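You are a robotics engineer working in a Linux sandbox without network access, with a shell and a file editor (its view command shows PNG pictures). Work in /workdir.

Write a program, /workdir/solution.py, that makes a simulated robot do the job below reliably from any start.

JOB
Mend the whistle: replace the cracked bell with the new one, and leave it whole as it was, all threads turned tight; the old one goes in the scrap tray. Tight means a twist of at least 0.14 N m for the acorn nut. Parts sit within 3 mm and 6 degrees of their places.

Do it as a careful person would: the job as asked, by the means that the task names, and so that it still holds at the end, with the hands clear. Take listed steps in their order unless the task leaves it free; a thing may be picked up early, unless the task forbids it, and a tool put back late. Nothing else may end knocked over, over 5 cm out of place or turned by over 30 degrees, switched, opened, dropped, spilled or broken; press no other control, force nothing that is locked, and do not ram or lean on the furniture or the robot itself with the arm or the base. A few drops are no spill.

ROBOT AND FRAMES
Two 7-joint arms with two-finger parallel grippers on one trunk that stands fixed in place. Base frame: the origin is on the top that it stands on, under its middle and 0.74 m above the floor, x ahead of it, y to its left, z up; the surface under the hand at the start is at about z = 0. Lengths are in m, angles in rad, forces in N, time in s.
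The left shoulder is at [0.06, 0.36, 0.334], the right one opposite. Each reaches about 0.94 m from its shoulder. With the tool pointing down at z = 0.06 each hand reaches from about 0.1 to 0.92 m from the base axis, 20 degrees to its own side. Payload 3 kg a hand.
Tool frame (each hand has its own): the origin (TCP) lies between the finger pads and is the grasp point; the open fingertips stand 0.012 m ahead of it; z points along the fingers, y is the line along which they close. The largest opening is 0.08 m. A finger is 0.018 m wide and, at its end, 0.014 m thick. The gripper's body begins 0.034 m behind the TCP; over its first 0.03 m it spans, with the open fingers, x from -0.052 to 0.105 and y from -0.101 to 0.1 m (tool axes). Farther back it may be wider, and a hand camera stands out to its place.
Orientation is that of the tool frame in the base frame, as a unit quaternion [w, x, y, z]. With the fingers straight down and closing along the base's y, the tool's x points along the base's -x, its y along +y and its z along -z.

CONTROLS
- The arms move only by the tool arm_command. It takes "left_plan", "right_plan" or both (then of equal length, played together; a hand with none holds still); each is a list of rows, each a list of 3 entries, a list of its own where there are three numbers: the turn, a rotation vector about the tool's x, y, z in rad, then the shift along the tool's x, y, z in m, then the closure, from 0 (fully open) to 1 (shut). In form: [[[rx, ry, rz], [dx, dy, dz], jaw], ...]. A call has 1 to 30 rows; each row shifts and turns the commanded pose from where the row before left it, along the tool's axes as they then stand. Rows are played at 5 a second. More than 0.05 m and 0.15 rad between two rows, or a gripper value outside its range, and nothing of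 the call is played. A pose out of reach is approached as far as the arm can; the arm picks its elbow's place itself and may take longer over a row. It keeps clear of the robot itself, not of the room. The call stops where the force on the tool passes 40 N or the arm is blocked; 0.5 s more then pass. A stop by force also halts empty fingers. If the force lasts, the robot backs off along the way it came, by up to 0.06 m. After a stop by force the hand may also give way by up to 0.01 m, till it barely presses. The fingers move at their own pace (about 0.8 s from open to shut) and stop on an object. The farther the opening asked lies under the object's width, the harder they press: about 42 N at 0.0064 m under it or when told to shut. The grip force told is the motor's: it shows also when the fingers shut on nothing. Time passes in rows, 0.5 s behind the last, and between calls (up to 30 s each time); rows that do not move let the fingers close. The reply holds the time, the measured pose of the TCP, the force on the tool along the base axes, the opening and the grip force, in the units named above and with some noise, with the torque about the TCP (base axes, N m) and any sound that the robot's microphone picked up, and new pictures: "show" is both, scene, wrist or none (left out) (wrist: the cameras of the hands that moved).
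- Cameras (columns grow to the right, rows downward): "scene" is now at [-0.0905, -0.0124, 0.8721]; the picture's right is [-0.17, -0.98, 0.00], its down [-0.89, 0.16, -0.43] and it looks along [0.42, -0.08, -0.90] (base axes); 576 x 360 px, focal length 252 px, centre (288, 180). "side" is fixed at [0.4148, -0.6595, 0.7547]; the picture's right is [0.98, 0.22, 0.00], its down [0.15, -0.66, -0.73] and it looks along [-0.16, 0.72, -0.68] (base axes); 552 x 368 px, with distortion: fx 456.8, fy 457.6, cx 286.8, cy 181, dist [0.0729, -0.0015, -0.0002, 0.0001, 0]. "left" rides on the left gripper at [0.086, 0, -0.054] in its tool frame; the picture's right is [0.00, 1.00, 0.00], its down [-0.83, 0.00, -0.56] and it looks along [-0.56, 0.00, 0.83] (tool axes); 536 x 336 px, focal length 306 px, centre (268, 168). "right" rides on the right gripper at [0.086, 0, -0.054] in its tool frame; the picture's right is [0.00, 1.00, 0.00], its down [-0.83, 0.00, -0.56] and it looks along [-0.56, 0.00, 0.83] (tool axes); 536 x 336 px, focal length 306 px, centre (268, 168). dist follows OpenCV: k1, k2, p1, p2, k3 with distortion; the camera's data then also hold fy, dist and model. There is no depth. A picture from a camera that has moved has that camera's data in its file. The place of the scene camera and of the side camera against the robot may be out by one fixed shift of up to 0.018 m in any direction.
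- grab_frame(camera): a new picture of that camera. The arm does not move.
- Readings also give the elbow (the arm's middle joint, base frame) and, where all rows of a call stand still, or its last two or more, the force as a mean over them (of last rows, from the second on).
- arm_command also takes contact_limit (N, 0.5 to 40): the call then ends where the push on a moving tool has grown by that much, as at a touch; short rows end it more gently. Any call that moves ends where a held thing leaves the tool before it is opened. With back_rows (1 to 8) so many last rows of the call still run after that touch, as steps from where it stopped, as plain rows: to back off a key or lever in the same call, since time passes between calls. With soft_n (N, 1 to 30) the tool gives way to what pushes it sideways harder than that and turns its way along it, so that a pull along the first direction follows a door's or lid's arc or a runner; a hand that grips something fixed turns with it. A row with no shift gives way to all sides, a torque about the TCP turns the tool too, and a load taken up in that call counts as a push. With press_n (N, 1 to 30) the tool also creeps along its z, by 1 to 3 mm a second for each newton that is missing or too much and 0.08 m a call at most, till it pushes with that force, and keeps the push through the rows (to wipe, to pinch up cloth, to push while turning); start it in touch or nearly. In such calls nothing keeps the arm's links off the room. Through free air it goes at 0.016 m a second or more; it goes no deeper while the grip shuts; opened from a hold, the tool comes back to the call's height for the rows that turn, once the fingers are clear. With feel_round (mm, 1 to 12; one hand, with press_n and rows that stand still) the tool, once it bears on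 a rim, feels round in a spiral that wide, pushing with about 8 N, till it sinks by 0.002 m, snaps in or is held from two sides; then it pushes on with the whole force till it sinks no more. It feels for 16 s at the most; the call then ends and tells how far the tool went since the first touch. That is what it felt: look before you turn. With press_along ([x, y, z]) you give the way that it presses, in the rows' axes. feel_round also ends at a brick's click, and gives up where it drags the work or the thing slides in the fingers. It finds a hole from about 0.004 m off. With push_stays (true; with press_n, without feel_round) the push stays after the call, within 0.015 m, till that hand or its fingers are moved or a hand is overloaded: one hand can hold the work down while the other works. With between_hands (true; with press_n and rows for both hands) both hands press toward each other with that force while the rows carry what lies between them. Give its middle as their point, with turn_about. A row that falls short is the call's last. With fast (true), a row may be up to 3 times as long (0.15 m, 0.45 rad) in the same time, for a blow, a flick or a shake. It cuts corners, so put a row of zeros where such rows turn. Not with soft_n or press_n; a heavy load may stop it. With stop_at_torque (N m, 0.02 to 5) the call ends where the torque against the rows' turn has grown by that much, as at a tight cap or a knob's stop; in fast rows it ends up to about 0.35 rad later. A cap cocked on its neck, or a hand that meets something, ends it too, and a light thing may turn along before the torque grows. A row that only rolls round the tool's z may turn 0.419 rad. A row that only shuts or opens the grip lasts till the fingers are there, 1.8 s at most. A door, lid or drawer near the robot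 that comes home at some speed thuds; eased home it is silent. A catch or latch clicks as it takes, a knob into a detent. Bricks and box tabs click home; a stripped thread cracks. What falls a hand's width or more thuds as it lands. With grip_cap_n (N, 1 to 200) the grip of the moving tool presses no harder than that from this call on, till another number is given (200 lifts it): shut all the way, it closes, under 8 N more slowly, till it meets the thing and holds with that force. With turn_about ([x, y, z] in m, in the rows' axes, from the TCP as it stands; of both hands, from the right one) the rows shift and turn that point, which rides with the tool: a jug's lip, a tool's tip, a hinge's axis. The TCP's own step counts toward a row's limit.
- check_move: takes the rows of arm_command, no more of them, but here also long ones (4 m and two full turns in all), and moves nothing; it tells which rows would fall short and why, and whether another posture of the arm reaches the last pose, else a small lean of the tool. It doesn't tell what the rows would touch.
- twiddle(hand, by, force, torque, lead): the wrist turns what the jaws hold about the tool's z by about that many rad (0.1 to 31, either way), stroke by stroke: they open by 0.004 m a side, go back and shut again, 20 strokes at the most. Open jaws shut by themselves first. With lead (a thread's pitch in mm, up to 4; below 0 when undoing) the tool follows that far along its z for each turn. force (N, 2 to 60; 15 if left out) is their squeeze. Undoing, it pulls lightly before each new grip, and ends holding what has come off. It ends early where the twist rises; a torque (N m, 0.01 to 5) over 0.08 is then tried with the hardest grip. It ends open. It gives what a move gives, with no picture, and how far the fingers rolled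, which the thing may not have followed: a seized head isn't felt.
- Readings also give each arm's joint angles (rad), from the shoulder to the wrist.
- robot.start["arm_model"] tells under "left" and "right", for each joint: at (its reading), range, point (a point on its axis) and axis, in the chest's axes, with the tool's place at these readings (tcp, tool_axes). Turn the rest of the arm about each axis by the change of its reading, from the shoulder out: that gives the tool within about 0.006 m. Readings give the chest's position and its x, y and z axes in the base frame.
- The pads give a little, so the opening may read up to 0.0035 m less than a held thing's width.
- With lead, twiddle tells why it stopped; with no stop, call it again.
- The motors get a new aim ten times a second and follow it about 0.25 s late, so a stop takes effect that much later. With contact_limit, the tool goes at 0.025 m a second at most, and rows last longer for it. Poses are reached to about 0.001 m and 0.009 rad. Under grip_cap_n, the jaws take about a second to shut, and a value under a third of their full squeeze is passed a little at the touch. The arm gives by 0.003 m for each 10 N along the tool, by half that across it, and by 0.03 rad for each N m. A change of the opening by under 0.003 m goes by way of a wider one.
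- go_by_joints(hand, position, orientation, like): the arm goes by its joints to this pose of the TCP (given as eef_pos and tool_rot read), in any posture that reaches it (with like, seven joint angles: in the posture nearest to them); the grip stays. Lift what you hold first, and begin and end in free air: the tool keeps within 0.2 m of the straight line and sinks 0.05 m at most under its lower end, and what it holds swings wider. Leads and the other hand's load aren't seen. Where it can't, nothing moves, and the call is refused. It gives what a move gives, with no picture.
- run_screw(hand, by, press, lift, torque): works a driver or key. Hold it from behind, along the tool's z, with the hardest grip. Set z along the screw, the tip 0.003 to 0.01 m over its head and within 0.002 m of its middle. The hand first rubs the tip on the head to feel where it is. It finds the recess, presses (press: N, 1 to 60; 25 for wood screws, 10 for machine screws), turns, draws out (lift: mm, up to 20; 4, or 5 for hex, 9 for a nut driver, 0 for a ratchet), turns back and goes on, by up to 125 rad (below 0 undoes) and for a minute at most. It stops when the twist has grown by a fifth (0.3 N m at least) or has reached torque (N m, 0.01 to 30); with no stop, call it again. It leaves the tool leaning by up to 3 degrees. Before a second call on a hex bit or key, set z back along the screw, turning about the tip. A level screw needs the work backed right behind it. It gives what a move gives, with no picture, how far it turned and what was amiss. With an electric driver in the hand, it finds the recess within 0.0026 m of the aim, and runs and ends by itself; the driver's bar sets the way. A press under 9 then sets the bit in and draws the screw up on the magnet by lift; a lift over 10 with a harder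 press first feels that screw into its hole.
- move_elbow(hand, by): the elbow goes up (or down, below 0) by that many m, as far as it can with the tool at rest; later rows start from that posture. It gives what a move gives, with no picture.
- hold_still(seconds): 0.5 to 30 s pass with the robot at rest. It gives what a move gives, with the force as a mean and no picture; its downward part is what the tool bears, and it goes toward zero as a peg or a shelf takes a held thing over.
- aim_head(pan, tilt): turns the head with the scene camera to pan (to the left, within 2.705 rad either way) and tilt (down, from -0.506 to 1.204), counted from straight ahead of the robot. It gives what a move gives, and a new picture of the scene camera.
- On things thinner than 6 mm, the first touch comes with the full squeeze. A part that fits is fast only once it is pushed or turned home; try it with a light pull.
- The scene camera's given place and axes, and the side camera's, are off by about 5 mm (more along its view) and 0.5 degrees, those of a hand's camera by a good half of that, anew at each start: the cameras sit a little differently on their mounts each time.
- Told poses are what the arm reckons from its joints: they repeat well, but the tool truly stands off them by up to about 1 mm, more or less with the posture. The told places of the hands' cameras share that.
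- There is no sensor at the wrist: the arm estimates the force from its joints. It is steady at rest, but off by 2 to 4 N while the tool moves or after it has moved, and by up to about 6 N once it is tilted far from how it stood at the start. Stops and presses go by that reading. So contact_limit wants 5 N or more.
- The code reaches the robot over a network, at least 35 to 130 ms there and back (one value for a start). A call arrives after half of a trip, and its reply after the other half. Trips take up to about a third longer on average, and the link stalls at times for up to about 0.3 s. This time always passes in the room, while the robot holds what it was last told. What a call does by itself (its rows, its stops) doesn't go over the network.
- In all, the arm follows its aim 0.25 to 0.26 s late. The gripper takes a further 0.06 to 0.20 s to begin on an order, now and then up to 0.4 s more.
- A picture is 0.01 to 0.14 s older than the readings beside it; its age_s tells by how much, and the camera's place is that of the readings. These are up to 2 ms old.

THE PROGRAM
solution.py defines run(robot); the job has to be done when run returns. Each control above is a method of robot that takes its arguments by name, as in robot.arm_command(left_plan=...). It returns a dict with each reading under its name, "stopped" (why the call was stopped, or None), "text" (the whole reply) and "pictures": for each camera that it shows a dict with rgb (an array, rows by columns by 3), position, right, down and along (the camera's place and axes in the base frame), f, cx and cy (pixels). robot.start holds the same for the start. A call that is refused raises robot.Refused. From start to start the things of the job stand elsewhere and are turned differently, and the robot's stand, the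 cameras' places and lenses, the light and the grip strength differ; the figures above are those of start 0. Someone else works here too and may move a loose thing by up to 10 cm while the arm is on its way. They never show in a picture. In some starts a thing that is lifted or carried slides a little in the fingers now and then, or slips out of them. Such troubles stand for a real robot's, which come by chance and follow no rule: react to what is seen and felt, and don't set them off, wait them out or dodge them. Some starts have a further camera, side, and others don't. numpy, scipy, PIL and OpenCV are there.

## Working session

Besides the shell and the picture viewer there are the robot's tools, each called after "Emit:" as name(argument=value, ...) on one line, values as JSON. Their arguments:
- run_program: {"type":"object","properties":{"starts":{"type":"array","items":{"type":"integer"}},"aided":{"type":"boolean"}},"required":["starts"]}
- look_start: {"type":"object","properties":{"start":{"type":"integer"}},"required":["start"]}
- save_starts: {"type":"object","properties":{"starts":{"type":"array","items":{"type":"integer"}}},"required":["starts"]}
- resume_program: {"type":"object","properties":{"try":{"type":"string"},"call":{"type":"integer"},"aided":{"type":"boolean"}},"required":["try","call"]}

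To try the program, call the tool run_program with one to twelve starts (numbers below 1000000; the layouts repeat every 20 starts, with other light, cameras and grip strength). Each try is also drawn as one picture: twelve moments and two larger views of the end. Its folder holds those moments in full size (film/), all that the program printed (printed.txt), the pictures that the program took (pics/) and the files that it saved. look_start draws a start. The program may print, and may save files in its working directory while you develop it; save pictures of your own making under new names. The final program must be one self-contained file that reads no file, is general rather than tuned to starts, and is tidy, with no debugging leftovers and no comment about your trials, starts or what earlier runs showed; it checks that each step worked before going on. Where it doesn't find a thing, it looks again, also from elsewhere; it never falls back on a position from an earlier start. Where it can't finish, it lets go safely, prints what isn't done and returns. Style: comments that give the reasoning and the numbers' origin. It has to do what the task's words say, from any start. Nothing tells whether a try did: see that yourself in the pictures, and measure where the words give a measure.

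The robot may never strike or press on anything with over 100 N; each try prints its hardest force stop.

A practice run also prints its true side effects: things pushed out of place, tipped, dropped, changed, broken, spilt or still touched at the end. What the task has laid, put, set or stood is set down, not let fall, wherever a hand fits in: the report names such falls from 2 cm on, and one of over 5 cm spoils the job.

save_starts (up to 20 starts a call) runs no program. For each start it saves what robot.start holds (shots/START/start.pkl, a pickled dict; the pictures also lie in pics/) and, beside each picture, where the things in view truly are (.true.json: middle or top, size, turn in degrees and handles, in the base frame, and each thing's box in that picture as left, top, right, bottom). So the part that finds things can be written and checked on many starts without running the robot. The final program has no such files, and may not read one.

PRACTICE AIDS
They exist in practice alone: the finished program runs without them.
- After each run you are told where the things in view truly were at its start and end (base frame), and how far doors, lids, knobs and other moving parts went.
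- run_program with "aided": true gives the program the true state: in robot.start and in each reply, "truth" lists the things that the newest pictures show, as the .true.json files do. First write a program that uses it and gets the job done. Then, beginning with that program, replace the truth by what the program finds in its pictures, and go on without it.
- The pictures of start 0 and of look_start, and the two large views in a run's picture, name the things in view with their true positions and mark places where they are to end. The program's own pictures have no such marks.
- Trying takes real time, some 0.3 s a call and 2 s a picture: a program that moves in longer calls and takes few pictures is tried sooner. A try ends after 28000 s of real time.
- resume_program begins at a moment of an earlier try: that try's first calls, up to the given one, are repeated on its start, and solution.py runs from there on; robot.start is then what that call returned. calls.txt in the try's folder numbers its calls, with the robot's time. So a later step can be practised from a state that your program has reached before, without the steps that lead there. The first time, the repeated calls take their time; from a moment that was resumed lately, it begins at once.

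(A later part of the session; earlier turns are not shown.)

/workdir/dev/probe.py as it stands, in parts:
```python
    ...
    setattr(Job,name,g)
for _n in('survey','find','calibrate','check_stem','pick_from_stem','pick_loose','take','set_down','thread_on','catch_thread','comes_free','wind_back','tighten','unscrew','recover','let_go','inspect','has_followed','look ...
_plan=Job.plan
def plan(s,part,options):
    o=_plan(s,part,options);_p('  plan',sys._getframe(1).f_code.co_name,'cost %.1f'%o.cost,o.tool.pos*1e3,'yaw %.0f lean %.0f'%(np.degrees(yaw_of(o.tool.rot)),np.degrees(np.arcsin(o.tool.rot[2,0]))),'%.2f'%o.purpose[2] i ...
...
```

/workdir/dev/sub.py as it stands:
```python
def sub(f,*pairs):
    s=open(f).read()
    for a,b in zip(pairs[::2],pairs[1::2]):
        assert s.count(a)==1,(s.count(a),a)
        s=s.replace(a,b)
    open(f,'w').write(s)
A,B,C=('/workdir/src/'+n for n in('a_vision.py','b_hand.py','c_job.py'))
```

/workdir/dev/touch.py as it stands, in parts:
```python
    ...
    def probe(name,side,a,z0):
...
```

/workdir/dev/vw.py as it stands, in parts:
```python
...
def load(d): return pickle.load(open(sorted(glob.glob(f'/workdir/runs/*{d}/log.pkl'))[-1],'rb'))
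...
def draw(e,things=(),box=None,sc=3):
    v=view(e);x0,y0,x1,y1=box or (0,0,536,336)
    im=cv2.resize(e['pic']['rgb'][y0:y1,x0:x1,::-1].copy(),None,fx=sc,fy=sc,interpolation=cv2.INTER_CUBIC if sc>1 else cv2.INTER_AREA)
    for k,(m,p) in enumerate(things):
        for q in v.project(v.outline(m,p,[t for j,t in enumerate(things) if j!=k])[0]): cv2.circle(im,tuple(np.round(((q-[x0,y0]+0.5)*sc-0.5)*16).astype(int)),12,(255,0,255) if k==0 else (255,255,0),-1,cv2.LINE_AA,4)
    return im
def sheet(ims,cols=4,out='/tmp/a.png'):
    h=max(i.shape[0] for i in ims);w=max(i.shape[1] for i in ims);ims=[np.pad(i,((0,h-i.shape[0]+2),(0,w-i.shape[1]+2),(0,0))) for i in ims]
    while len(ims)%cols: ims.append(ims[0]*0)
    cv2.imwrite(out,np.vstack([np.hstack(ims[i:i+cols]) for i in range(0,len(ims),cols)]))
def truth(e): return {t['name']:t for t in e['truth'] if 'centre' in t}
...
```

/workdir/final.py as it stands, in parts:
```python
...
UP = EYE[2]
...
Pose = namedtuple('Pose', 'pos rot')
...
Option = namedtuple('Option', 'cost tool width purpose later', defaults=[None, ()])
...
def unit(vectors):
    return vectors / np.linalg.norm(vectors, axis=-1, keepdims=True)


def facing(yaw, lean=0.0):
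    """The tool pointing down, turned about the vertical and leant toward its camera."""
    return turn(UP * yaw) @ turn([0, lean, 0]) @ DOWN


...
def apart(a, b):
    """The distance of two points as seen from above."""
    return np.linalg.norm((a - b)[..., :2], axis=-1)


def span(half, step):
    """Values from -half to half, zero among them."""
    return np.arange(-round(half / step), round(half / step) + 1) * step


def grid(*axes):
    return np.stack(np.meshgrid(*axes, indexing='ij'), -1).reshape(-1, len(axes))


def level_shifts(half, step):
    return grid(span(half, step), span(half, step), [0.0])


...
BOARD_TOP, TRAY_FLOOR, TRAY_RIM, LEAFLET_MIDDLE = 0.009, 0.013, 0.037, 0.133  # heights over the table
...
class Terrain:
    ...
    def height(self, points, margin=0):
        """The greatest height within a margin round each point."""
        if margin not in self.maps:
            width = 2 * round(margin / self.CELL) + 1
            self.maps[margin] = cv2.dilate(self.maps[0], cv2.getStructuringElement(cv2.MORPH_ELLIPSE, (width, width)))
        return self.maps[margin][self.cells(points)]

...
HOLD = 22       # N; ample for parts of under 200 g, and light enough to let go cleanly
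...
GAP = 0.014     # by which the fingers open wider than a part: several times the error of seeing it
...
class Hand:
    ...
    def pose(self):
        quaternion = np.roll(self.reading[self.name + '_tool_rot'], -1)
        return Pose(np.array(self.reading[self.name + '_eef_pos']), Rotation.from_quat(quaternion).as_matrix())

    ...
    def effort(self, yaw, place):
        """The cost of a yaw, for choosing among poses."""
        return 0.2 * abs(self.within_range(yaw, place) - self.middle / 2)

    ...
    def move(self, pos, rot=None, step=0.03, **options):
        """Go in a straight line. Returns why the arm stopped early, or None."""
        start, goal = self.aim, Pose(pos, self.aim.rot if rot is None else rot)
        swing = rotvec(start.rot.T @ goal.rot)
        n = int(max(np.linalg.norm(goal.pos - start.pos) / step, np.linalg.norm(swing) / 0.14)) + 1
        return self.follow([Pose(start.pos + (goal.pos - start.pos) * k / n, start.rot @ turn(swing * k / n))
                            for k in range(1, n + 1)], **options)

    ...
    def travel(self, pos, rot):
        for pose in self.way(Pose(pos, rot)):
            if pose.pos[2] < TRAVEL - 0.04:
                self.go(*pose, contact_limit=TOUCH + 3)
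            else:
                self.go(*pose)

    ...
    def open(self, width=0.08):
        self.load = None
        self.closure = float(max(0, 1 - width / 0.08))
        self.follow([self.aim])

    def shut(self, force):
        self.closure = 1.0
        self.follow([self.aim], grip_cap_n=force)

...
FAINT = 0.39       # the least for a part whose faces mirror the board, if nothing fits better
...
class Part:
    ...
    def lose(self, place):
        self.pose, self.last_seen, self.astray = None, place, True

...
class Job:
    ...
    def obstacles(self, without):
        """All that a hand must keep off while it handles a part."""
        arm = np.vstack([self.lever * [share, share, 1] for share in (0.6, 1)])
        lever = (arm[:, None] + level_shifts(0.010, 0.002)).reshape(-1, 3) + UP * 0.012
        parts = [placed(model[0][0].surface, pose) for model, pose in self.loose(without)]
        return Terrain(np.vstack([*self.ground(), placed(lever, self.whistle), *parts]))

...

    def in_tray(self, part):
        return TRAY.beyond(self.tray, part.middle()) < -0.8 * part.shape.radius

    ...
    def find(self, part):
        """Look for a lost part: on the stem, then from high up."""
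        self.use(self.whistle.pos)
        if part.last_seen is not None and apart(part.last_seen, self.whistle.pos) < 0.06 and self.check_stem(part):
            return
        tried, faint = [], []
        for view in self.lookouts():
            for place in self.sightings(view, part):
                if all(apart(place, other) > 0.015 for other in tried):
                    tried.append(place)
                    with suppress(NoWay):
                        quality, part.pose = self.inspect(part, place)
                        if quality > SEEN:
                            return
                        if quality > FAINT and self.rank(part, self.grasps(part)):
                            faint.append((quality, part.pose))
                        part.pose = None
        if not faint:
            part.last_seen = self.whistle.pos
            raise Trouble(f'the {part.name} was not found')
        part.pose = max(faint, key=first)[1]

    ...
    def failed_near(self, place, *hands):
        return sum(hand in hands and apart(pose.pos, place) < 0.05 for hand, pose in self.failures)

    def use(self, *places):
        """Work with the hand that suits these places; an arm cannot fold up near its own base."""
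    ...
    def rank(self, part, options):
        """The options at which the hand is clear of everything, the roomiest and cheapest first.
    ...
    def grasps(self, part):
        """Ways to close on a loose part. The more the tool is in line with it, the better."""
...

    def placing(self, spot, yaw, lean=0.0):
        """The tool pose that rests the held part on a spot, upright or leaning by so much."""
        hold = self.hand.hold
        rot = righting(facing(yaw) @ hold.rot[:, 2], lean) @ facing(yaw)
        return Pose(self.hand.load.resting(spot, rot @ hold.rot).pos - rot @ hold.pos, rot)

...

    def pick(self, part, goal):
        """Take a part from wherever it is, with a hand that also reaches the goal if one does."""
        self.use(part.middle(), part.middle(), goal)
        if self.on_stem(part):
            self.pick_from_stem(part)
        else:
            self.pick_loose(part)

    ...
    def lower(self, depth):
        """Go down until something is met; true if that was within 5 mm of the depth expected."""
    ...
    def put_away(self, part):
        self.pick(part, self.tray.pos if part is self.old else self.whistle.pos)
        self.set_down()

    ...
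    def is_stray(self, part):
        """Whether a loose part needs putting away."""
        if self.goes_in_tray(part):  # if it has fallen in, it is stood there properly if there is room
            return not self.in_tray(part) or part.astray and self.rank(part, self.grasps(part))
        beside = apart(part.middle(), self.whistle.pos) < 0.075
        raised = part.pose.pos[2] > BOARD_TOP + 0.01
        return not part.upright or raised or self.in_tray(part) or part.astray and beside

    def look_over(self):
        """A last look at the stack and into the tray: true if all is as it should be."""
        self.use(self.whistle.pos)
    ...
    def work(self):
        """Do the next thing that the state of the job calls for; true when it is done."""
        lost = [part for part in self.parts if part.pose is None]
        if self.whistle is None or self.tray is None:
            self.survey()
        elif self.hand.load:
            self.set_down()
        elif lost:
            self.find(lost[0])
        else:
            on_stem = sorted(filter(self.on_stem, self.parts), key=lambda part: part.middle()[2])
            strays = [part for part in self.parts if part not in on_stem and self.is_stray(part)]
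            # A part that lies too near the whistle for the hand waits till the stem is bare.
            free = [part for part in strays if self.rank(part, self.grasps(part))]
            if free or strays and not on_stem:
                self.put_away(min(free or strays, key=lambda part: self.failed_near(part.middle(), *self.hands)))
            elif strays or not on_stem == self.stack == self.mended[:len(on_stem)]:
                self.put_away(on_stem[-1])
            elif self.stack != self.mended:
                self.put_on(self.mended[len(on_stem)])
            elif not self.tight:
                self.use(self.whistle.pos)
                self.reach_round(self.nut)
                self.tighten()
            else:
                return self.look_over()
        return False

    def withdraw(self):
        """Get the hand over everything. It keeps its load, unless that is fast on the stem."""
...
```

Emit:
run_program(starts=[131,173,190,192,194,196,199,202], aided=true)

```text
start 131: the program ran to its end; ended at 1017 s after 740 calls; force stops 0; side effects: none; picture: runs/061_start131/film.png
truly, at the start (base frame, m): new bell middle [0.281, 0.283, 0.036], turned -159.0 degrees; lock collar middle [0.36, 0.12, 0.147], turned -90.0 degrees; acorn nut middle [0.36, 0.12, 0.167], turned -90.0 degrees; cracked bell middle [0.36, 0.12, 0.116], turned -90.0 degrees; scrap tray top [0.35, -0.03, 0.013], turned 90.0 degrees; leaflet middle [0.593, 0.022, 0.133], turned -93.0 degrees; whistle body middle [0.36, 0.119, 0.085], turned -90.0 degrees; scrap tray middle [0.35, -0.03, 0.023], turned -90.0 degrees; whistle board middle [0.35, 0.12, 0.005], turned -90.0 degrees
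truly, at the end (base frame, m): new bell middle [0.361, 0.12, 0.116], turned 176.0 degrees; lock collar middle [0.36, 0.12, 0.147], turned 90.0 degrees; acorn nut middle [0.36, 0.12, 0.167], turned 23.0 degrees; cracked bell middle [0.348, -0.029, 0.04], turned -67.0 degrees; scrap tray top [0.35, -0.03, 0.013], turned 90.0 degrees
Trouble: test drop of the lock collar.
Trouble: test drop of the acorn nut.
The whistle is mended.

start 173: the program ran to its end; ended at 772 s after 481 calls; force stops 0; side effects: none; picture: runs/061_start173/film.png
truly, at the start (base frame, m): new bell middle [0.268, 0.256, 0.036], turned 159.0 degrees; lock collar middle [0.21, 0.07, 0.147], turned -90.0 degrees; acorn nut middle [0.21, 0.07, 0.167], turned -90.0 degrees; cracked bell middle [0.21, 0.07, 0.116], turned -90.0 degrees; scrap tray top [0.2, -0.08, 0.013], turned 90.0 degrees; leaflet middle [0.43, 0.178, 0.133], turned -93.0 degrees; whistle body middle [0.21, 0.069, 0.085], turned -90.0 degrees; scrap tray middle [0.2, -0.08, 0.023], turned -90.0 degrees; whistle board middle [0.2, 0.07, 0.005], turned -90.0 degrees
truly, at the end (base frame, m): new bell middle [0.268, 0.256, 0.036], turned 159.0 degrees; lock collar middle [0.124, 0.04, 0.014], turned -45.0 degrees; acorn nut middle [0.251, -0.123, 0.031], turned -29.0 degrees; cracked bell middle [0.275, 0.146, 0.036], turned -69.0 degrees; scrap tray top [0.201, -0.08, 0.013], turned 90.0 degrees
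Trouble: the acorn nut slipped out of the fingers.
Trouble: the acorn nut slipped out of the fingers.
Trouble: the right hand has no way to handle the acorn nut there.
Trouble: the left hand has no way to handle the acorn nut there.
Trouble: the left hand has no way to handle the acorn nut there.
Trouble: the right hand has no way to handle the acorn nut there.
Trouble: the right hand has no way to handle the acorn nut there.
Trouble: the left hand has no way to handle the acorn nut there.
Trouble: the left hand has no way to handle the acorn nut there.
Trouble: the right hand has no way to handle the acorn nut there.
Trouble: the right hand has no way to handle the acorn nut there.
Not done: the cracked bell is not in the scrap tray; the new bell is not fitted; the lock collar is not fitted; the acorn nut is not fitted; the acorn nut is not tightened.

start 190: the program ran to its end; ended at 1016 s after 729 calls; force stops 0; side effects: none; picture: runs/061_start190/film.png
truly, at the start (base frame, m): new bell middle [0.211, 0.24, 0.036], turned 125.0 degrees; lock collar middle [0.26, 0.07, 0.147], turned -90.0 degrees; acorn nut middle [0.26, 0.07, 0.167], turned -90.0 degrees; cracked bell middle [0.26, 0.07, 0.116], turned -90.0 degrees; scrap tray top [0.25, -0.08, 0.013], turned 90.0 degrees; leaflet middle [0.511, 0.142, 0.133], turned -91.0 degrees
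truly, at the end (base frame, m): new bell middle [0.258, 0.074, 0.116], turned 106.0 degrees; lock collar middle [0.258, 0.074, 0.147], turned -53.0 degrees; acorn nut middle [0.259, 0.074, 0.167], turned -67.0 degrees; cracked bell middle [0.25, -0.079, 0.04], turned -67.0 degrees; scrap tray top [0.25, -0.08, 0.013], turned 90.0 degrees; leaflet middle [0.511, 0.142, 0.133], turned -91.0 degrees
Trouble: test drop of the lock collar.
Trouble: test drop of the lock collar.
The whistle is mended.

start 192: the program ran to its end; ended at 1130 s after 761 calls; force stops 0; side effects: none; picture: runs/061_start192/film.png
truly, at the start (base frame, m): new bell middle [0.341, 0.152, 0.036], turned 153.0 degrees; lock collar middle [0.26, 0.02, 0.147], turned -90.0 degrees; acorn nut middle [0.26, 0.02, 0.167], turned -90.0 degrees; cracked bell middle [0.26, 0.02, 0.116], turned -90.0 degrees; scrap tray top [0.25, -0.13, 0.013], turned 90.0 degrees; leaflet middle [0.511, -0.028, 0.133], turned -89.0 degrees; scrap tray middle [0.25, -0.13, 0.023], turned -90.0 degrees; whistle body middle [0.26, 0.019, 0.085], turned -90.0 degrees; whistle board middle [0.25, 0.02, 0.005], turned -90.0 degrees
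truly, at the end (base frame, m): new bell middle [0.26, 0.021, 0.116], turned 126.0 degrees; lock collar middle [0.26, 0.021, 0.147], turned -105.0 degrees; acorn nut middle [0.259, 0.02, 0.167], turned 34.0 degrees; cracked bell middle [0.248, -0.125, 0.04], turned -66.0 degrees; scrap tray top [0.25, -0.129, 0.013], turned 90.0 degrees
Trouble: test drop of the lock collar.
Trouble: test drop of the acorn nut.
The whistle is mended.

start 194: the program ran to its end; ended at 1028 s after 740 calls; force stops 0; side effects: none; picture: runs/061_start194/film.png
truly, at the start (base frame, m): new bell middle [0.224, 0.23, 0.036], turned 146.0 degrees; lock collar middle [0.26, 0.07, 0.147], turned -90.0 degrees; acorn nut middle [0.26, 0.07, 0.167], turned -90.0 degrees; cracked bell middle [0.26, 0.07, 0.116], turned -90.0 degrees; scrap tray top [0.25, -0.08, 0.013], turned 90.0 degrees; leaflet middle [0.481, 0.079, 0.133], turned -93.0 degrees
truly, at the end (base frame, m): new bell middle [0.26, 0.07, 0.116], turned 121.0 degrees; lock collar middle [0.26, 0.07, 0.147], turned -94.0 degrees; acorn nut middle [0.26, 0.07, 0.167], turned -75.0 degrees; cracked bell middle [0.25, -0.079, 0.04], turned -67.0 degrees; scrap tray top [0.25, -0.08, 0.013], turned 90.0 degrees
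Trouble: test drop of the acorn nut.
Trouble: test drop of the acorn nut.
The whistle is mended.

start 196: the program ran to its end; ended at 1273 s after 826 calls; force stops 0; side effects: none; picture: runs/061_start196/film.png
truly, at the start (base frame, m): new bell middle [0.224, 0.187, 0.036], turned -13.0 degrees; lock collar middle [0.26, 0.07, 0.147], turned -90.0 degrees; acorn nut middle [0.26, 0.07, 0.167], turned -90.0 degrees; cracked bell middle [0.26, 0.07, 0.116], turned -90.0 degrees; scrap tray top [0.25, -0.08, 0.013], turned 90.0 degrees; leaflet middle [0.517, 0.062, 0.133], turned -88.0 degrees; whistle body middle [0.26, 0.069, 0.085], turned -90.0 degrees
truly, at the end (base frame, m): new bell middle [0.261, 0.069, 0.116], turned -61.0 degrees; lock collar middle [0.261, 0.069, 0.147], turned -50.0 degrees; acorn nut middle [0.261, 0.069, 0.167], turned 22.0 degrees; cracked bell middle [0.25, -0.08, 0.04], turned -78.0 degrees; scrap tray top [0.25, -0.081, 0.013], turned 90.0 degrees
Trouble: test drop of the cracked bell.
Trouble: the cracked bell is not where it was put.
Trouble: test drop of the lock collar.
The whistle is mended.

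start 199: the program ran to its end; ended at 1021 s after 721 calls; force stops 0; side effects: none; picture: runs/061_start199/film.png
truly, at the start (base frame, m): new bell middle [0.273, 0.172, 0.036], turned -57.0 degrees; lock collar middle [0.36, 0.07, 0.147], turned -90.0 degrees; acorn nut middle [0.36, 0.07, 0.167], turned -90.0 degrees; cracked bell middle [0.36, 0.07, 0.116], turned -90.0 degrees; scrap tray top [0.35, -0.08, 0.013], turned 90.0 degrees; leaflet middle [0.573, -0.005, 0.133], turned -88.0 degrees; scrap tray middle [0.35, -0.08, 0.023], turned -90.0 degrees; whistle body middle [0.36, 0.069, 0.085], turned -90.0 degrees; whistle board middle [0.35, 0.07, 0.005], turned -90.0 degrees
truly, at the end (base frame, m): new bell middle [0.36, 0.069, 0.116], turned -82.0 degrees; lock collar middle [0.36, 0.069, 0.147], turned -46.0 degrees; acorn nut middle [0.36, 0.07, 0.167], turned -1.0 degrees; cracked bell middle [0.351, -0.081, 0.04], turned -112.0 degrees; scrap tray top [0.35, -0.08, 0.013], turned 90.0 degrees
Trouble: test drop of the cracked bell.
Trouble: test drop of the cracked bell.
The whistle is mended.

start 202: the program ran to its end; ended at 901 s after 673 calls; force stops 0; side effects: none; picture: runs/061_start202/film.png
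truly, at the start (base frame, m): new bell middle [0.376, 0.206, 0.036], turned -106.0 degrees; lock collar middle [0.31, 0.07, 0.147], turned -90.0 degrees; acorn nut middle [0.31, 0.07, 0.167], turned -90.0 degrees; cracked bell middle [0.31, 0.07, 0.116], turned -90.0 degrees; scrap tray top [0.3, -0.08, 0.013], turned 90.0 degrees; leaflet middle [0.547, 0.078, 0.133], turned -82.0 degrees; whistle body middle [0.31, 0.069, 0.085], turned -90.0 degrees; scrap tray middle [0.3, -0.08, 0.023], turned -90.0 degrees; whistle board middle [0.3, 0.07, 0.005], turned -90.0 degrees
truly, at the end (base frame, m): new bell middle [0.311, 0.07, 0.116], turned -131.0 degrees; lock collar middle [0.31, 0.07, 0.147], turned 147.0 degrees; acorn nut middle [0.31, 0.07, 0.167], turned 11.0 degrees; cracked bell middle [0.3, -0.078, 0.04], turned -67.0 degrees; scrap tray top [0.3, -0.08, 0.013], turned 90.0 degrees
Trouble: the lock collar is not where it was.
The whistle is mended.
```

```bash
cd /workdir; python3 dev/sum.py 061 | grep -v "! go\|! put_\|inspect\|  stop" | cut -c1-160 | head -70
```

```text
061_start131 grip 33.9 left short 0 | -0.16 125.0 -1.0 ; -0.13 124.0 -1.0 ; -0.30 116.0 -1.0 ; -0.18 115.0 -1.0 ; -0.29 114.0 -1.0 [-0.1  0.4]
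     547   ! test drop lock collar [362.8 146.  244.3]
     547   ! thread_on test drop of the lock collar
     690   ! test drop acorn nut [381.  231.2 245.2]
     690   ! thread_on test drop of the acorn nut
061_start173 grip 39.9 left short 0 | 4.84 -70.0 0.0 ; 5.53 102.0 0.0 ; 5.77 -85.0 0.0 ; 6.45 87.0 0.0 ; 7.01 -102.0 -1.0 [-0.2  0.6]
     314   ! set_down the acorn nut slipped out of the fingers
     436   ! set_down the acorn nut slipped out of the fingers
     620   ! pick_loose the right hand has no way to handle the acorn nut there
     651   ! pick_loose the left hand has no way to handle the acorn nut there
     658   ! pick_loose the left hand has no way to handle the acorn nut there
     686   ! pick_loose the right hand has no way to handle the acorn nut there
     694   ! pick_loose the right hand has no way to handle the acorn nut there
     720   ! pick_loose the left hand has no way to handle the acorn nut there
     728   ! pick_loose the left hand has no way to handle the acorn nut there
     756   ! pick_loose the right hand has no way to handle the acorn nut there
     763   ! pick_loose the right hand has no way to handle the acorn nut there
061_start190 grip 36.0 left short 0 | 0.27 40.0 -7.0 ; 0.29 39.0 -7.0 ; 0.35 32.0 -7.0 ; 0.27 31.0 -7.0 ; 0.21 30.0 -7.0 [-1.7  3.2]
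     524   ! test drop lock collar [174.9  41.2 106. ]
     524   ! thread_on test drop of the lock collar
     683   ! test drop lock collar [261.9  69.9 185.1]
     683   ! thread_on test drop of the lock collar
061_start192 grip 44.1 left short 0 | -0.17 134.0 -1.0 ; -0.20 134.0 -2.0 ; -0.31 128.0 -2.0 ; -0.26 127.0 -2.0 ; -0.30 126.0 -2.0 [-0.5 -0.5]
     543   ! test drop lock collar [176.7  80.7 190.9]
     543   ! thread_on test drop of the lock collar
     753   ! test drop acorn nut [266.9 124.  245.1]
     753   ! thread_on test drop of the acorn nut
061_start194 grip 23.0 left short 0 | -0.26 22.0 -1.0 ; -0.16 22.0 -1.0 ; -0.17 17.0 -1.0 ; -0.33 17.0 -1.0 ; -0.38 16.0 -1.0 [ 0.1 -0. ]
     317   ! test drop acorn nut [297.9 133.5 244.5]
     317   ! set_down test drop of the acorn nut
     428   ! test drop acorn nut [298.8 134.8  44.8]
     428   ! pick_loose test drop of the acorn nut
061_start196 grip 40.0 left short 0 | -0.14 125.0 0.0 ; -0.26 125.0 -1.0 ; -0.12 118.0 -1.0 ; -0.33 117.0 -1.0 ; -0.20 113.0 -1.0 [-0.1  0. ]
     394   ! test drop cracked bell [258.8  39.7 245.2]
     394   ! set_down test drop of the cracked bell
     580   ! set_down the cracked bell is not where it was put
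     835   ! test drop lock collar [175.8  40.   36.2]
     835   ! pick_loose test drop of the lock collar
061_start199 grip 38.2 left short 0 | -0.65 104.0 0.0 ; -0.77 102.0 0.0 ; -0.64 95.0 0.0 ; -0.81 93.0 0.0 ; -0.76 89.0 0.0 [-0.4  0. ]
     401   ! test drop cracked bell [360.5  69.1 147.2]
     401   ! pick_from_stem test drop of the cracked bell
     485   ! test drop cracked bell [349.3 -79.4 165.6]
     485   ! set_down test drop of the cracked bell
061_start202 grip 22.4  short 0 | -0.12 115.0 -1.0 ; 0.04 115.0 -1.0 ; -0.11 113.0 -1.0 ; -0.18 112.0 -1.0 ; -0.14 102.0 -1.0 [0.1 0. ]
     509   ! pick_loose the lock collar is not where it was
```

```bash
cd /workdir && awk '$1>=300 && $1<=625' runs/061_start173/dbg.txt | grep -v "crown\|sightings\|posture\|see_whistle" | grep "plan [ps]\| ! \|hold\|put_\|inspect.*q\|stop" | cut -c1-140 | head -40; python3 - <<'EOF'
import sys
sys.path.insert(0,'dev')
from vw import *
L=load('061_start173');ims=[]
ks=[k for k,e in enumerate(L) if e['tag']=='inspect'][-2:]
print(ks,truth(L[ks[-1]])['acorn nut'])
sheet([draw(L[k],[],None,1.5) for k in ks],2)
EOF
```

```text
312   plan set_down cost 1.6 [124.9  55.   22.5] yaw -0 lean 0 0.00 0
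314   ! go travel right [209.7  70.1 245.9] to [209.9  70.1 245.3] [0.641, -0.187, 0.595, 2.489, 0.145, 0.812, 0.831] t: 313.8
314   ! set_down the acorn nut slipped out of the fingers
314   ! put_away the acorn nut slipped out of the fingers
359    fit #40 inspect acorn nut q 0.87 [ 216.6 -115.3   22.7] err [ 0.6 -0.3 -0.3] tilt 103/104
359 put_away acorn nut right
406   plan pick_loose cost 8.3 [ 215.7 -113.8   26. ] yaw -89 lean 0  0
429   hold [13.4  0.  -1.4] 0.0211 20.4
430   plan set_down cost 10.4 [123.   40.9  23.9] yaw -23 lean -15 1.57 0
436    stop [ 215.5 -113.2  219.3] stopped in row 8 (left hand): the held thing left the tool;  [] F [0.6, -0.5, 1.3]
436   ! go travel left [ 215.5 -113.2  219.3] to [ 215.5 -113.6  273. ] [-0.363, -0.398, 1.6, 2.351, 0.545, 0.848, -0.693] t: 435.8
436   ! set_down the acorn nut slipped out of the fingers
436   ! put_away the acorn nut slipped out of the fingers
499    fit #49 inspect acorn nut q 0.93 [ 251.4 -122.6   32.3] err [0.4 0.4 1.3] tilt 42/46
499 put_away lock collar right
517   hold [ 0.2  0.1 13. ] 0.0233 19.2
524   plan set_down cost 1.5 [124.8  40.3  22. ] yaw 46 lean -0 0.00 0
542    stop [124.4  39.8  22.4] stopped in row 8 (right hand): the force on the tool changed [] F [-0.5, 0.2, -0.5]
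571    fit #56 inspect lock collar q 0.68 [124.2  40.3  13.5] err [ 0.2  0.3 -0.5] tilt 0/0
571 put_away cracked bell right
590   hold [ 0.3  0.2 43.3] 0.0419 19.4
599   plan set_down cost 1.6 [274.5 145.8  52.3] yaw 23 lean 0 0.00 0
614    stop [275.2 146.4  68.4] stopped in row 8 (right hand): the force on the tool changed [] F [-1.2, -1.2, 0.9]
620 put_away acorn nut right
620   ! pick_loose the right hand has no way to handle the acorn nut there
620   ! put_away the right hand has no way to handle the acorn nut there
[55, 56] {'name': 'acorn nut', 'centre': [0.251, -0.123, 0.031], 'size': [0.022, 0.022, 0.03], 'yaw': -29.0, 'tilt': 46, 'foot_top_z': [0.013, 0.05]}
```

View /tmp/a.png

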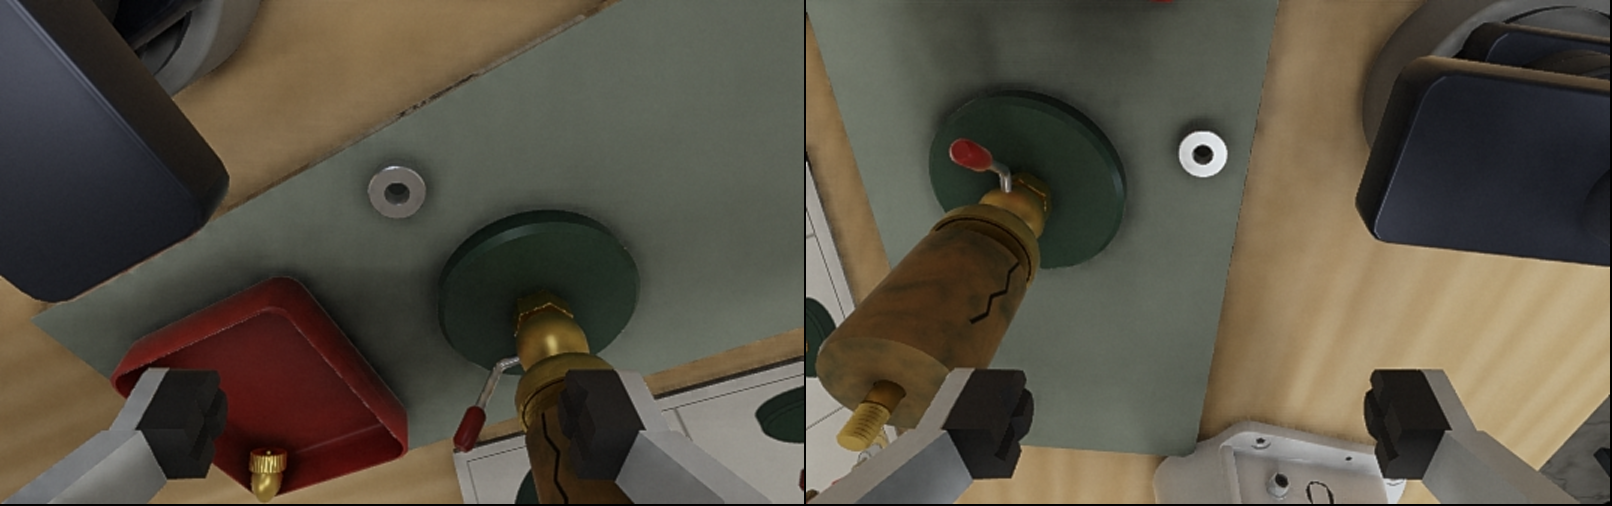

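```bash
cd /workdir && cat > /tmp/p.py <<'EOF'
import sys;sys.path.insert(0,'dev')
from sub import *
sub(C,'''    def pick(self, part, goal):
''','''    def draw_out(self, part):
        """Where the fingers cannot get round a part, press their tips on it and draw it into the open."""
        middle = part.middle()
        self.use(middle)
        hand, floor, around = self.hand, self.floor(part).height(middle), level_shifts(0.05, 0.002) + 1e-6
        walls = around[self.obstacles(part).height(middle + around) > min(floor, TRAY_FLOOR) + 0.012]
        way = -unit(np.sum(walls / apart(walls, 0)[:, None] ** 2, axis=0) + 1e-9) * [1, 1, 0]
        lowest = np.r_[middle[:2], min(floor, TRAY_FLOOR) + min(2 * part.shape.radius, part.shape.height) - 0.002]
        options = []
        for yaw, lean, ahead in grid(hand.middle / 2 + span(3.0, 0.2), span(1.0, 0.2), np.arange(0, 0.013, 0.003)):
            rot = facing(yaw, lean)
            tool = Pose(lowest + way * ahead - rot[:, 2] * 0.012, rot)
            options.append(Option(hand.effort(yaw, middle) + abs(lean) + 400 * ahead, tool, -GAP))
        tool = self.plan(part, options).tool
        self.failures.append(self.attempt)  # if it has to be done again, then in another way
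        hand.shut(HOLD)
        hand.travel(tool.pos + UP * (part.shape.height + 0.015), tool.rot)
        self.lower(part.shape.height + 0.01)
        part.lose(middle)
        self.tray = None  # it may come along
        hand.move(hand.aim.pos - UP * 0.001)
        hand.move(hand.aim.pos + way * 0.025, step=0.003)
        self.withdraw()

    def pick(self, part, goal):
''',
'''        beside = apart(part.middle(), self.whistle.pos) < 0.075
        raised = part.pose.pos[2] > BOARD_TOP + 0.01
        return not part.upright or raised or self.in_tray(part) or part.astray and beside
''','''        raised = part.pose.pos[2] > BOARD_TOP + 0.01
        return not part.upright or raised or self.in_tray(part) or part.hemmed_in
''' if 0 else '''        raised = part.pose.pos[2] > BOARD_TOP + 0.01
        if not part.upright or raised or self.in_tray(part):
            return True
        return part.astray and (self.beside_stem(part) or not self.has_room(part))
''',
'''            return not self.in_tray(part) or part.astray and self.rank(part, self.grasps(part))
''','''            return not self.in_tray(part) or part.astray and self.has_room(part)
''',
'''    def in_tray(self, part):
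''','''    def beside_stem(self, part):
        return apart(part.middle(), self.whistle.pos) < 0.075

    def in_tray(self, part):
''',
'''    def placing(self, spot, yaw, lean=0.0):
''','''    def has_room(self, part):
        """Whether the fingers can get round a loose part."""
        return bool(self.rank(part, self.grasps(part)))

    def placing(self, spot, yaw, lean=0.0):
''',
"quality > FAINT and self.rank(part, self.grasps(part)):","quality > FAINT and self.has_room(part):",
'''            # A part that lies too near the whistle for the hand waits till the stem is bare.
            free = [part for part in strays if self.rank(part, self.grasps(part))]
            if free or strays and not on_stem:
                self.put_away(min(free or strays, key=lambda part: self.failed_near(part.middle(), *self.hands)))
''','''            free = list(filter(self.has_room, strays))
            if free:
                self.put_away(min(free, key=lambda part: self.failed_near(part.middle(), *self.hands)))
            elif strays and not (on_stem and self.beside_stem(strays[0])):  # there, a bare stem may make room
                self.draw_out(strays[0])
''')
sub('dev/probe.py',"'put_on','put_away','finish')","'put_on','put_away','finish','draw_out')")
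EOF
python3 /tmp/p.py; cat > dev/res.py <<'EOF'

# ---- resume with the job's state from an earlier log
_init=Job.__init__
def __init__(s,robot):
    _init(s,robot);L=pickle.load(open('/workdir/runs/%s/log.pkl'%RES_RUN,'rb'))[:RES_LOOK+1];st=[e for e in L if 'state' in e][-1]['state']
    for k in('whistle','board','tray','leaflet'): setattr(s,k,st[k] and Pose(*st[k]))
    s.lever=st['lever'];N={p.name:p for p in s.parts};s.stack=[N[n] for n in st['stack']];s.home=s.whistle.pos
    for n,p in st['parts'].items(): N[n].pose=p and Pose(*p)
    for h in s.hands:
        E=[e for e in L if e['hand']==h.name]
        if E: h.mount=E[-1]['mount'];h.camera=(E[-1]['pic']['position']-E[-1]['pos'])@E[-1]['rot']
    s.hand=s.hands[L[-1]['hand']=='left'];s.hand.closure=1-s.hand.opening/.08;RES_FIX(s)
Job.__init__=__init__
_wk=Job.work;_n=[0]
def work(s):
    _n[0]+=1
    if _n[0]>RES_STEPS: return True
    return _wk(s)
Job.work=work
EOF
awk '$2>=612 && $2<=630' runs/061_start173/calls.txt; python3 - <<'EOF'
import sys
sys.path.insert(0,'dev')
from vw import *
L=load('061_start173');print(len(L),[e['tag'] for e in L[-4:]],L[-1]['state']['parts'],L[-1]['state']['stack'])
EOF
```

```text
403 614.2 s arm_command
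404 615.2 s arm_command
405 616.0 s arm_command
406 617.0 s arm_command
407 618.8 s arm_command
408 619.6 s arm_command
409 620.4 s arm_command
410 623.0 s arm_command
411 626.5 s hold_still
412 630.0 s arm_command
62 ['take', 'set_down', 'has_followed', 'set_down'] {'acorn nut': (array([ 0.24, -0.12,  0.02]), array([[ 0.55,  0.62,  0.57],
       [-0.5 ,  0.78, -0.37],
       [-0.67, -0.08,  0.74]])), 'lock collar': (array([0.12, 0.04, 0.01]), array([[1., 0., 0.],
       [0., 1., 0.],
       [0., 0., 1.]])), 'cracked bell': None, 'new bell': (array([0.27, 0.26, 0.01]), array([[1., 0., 0.],
       [0., 1., 0.],
       [0., 0., 1.]]))} []
```

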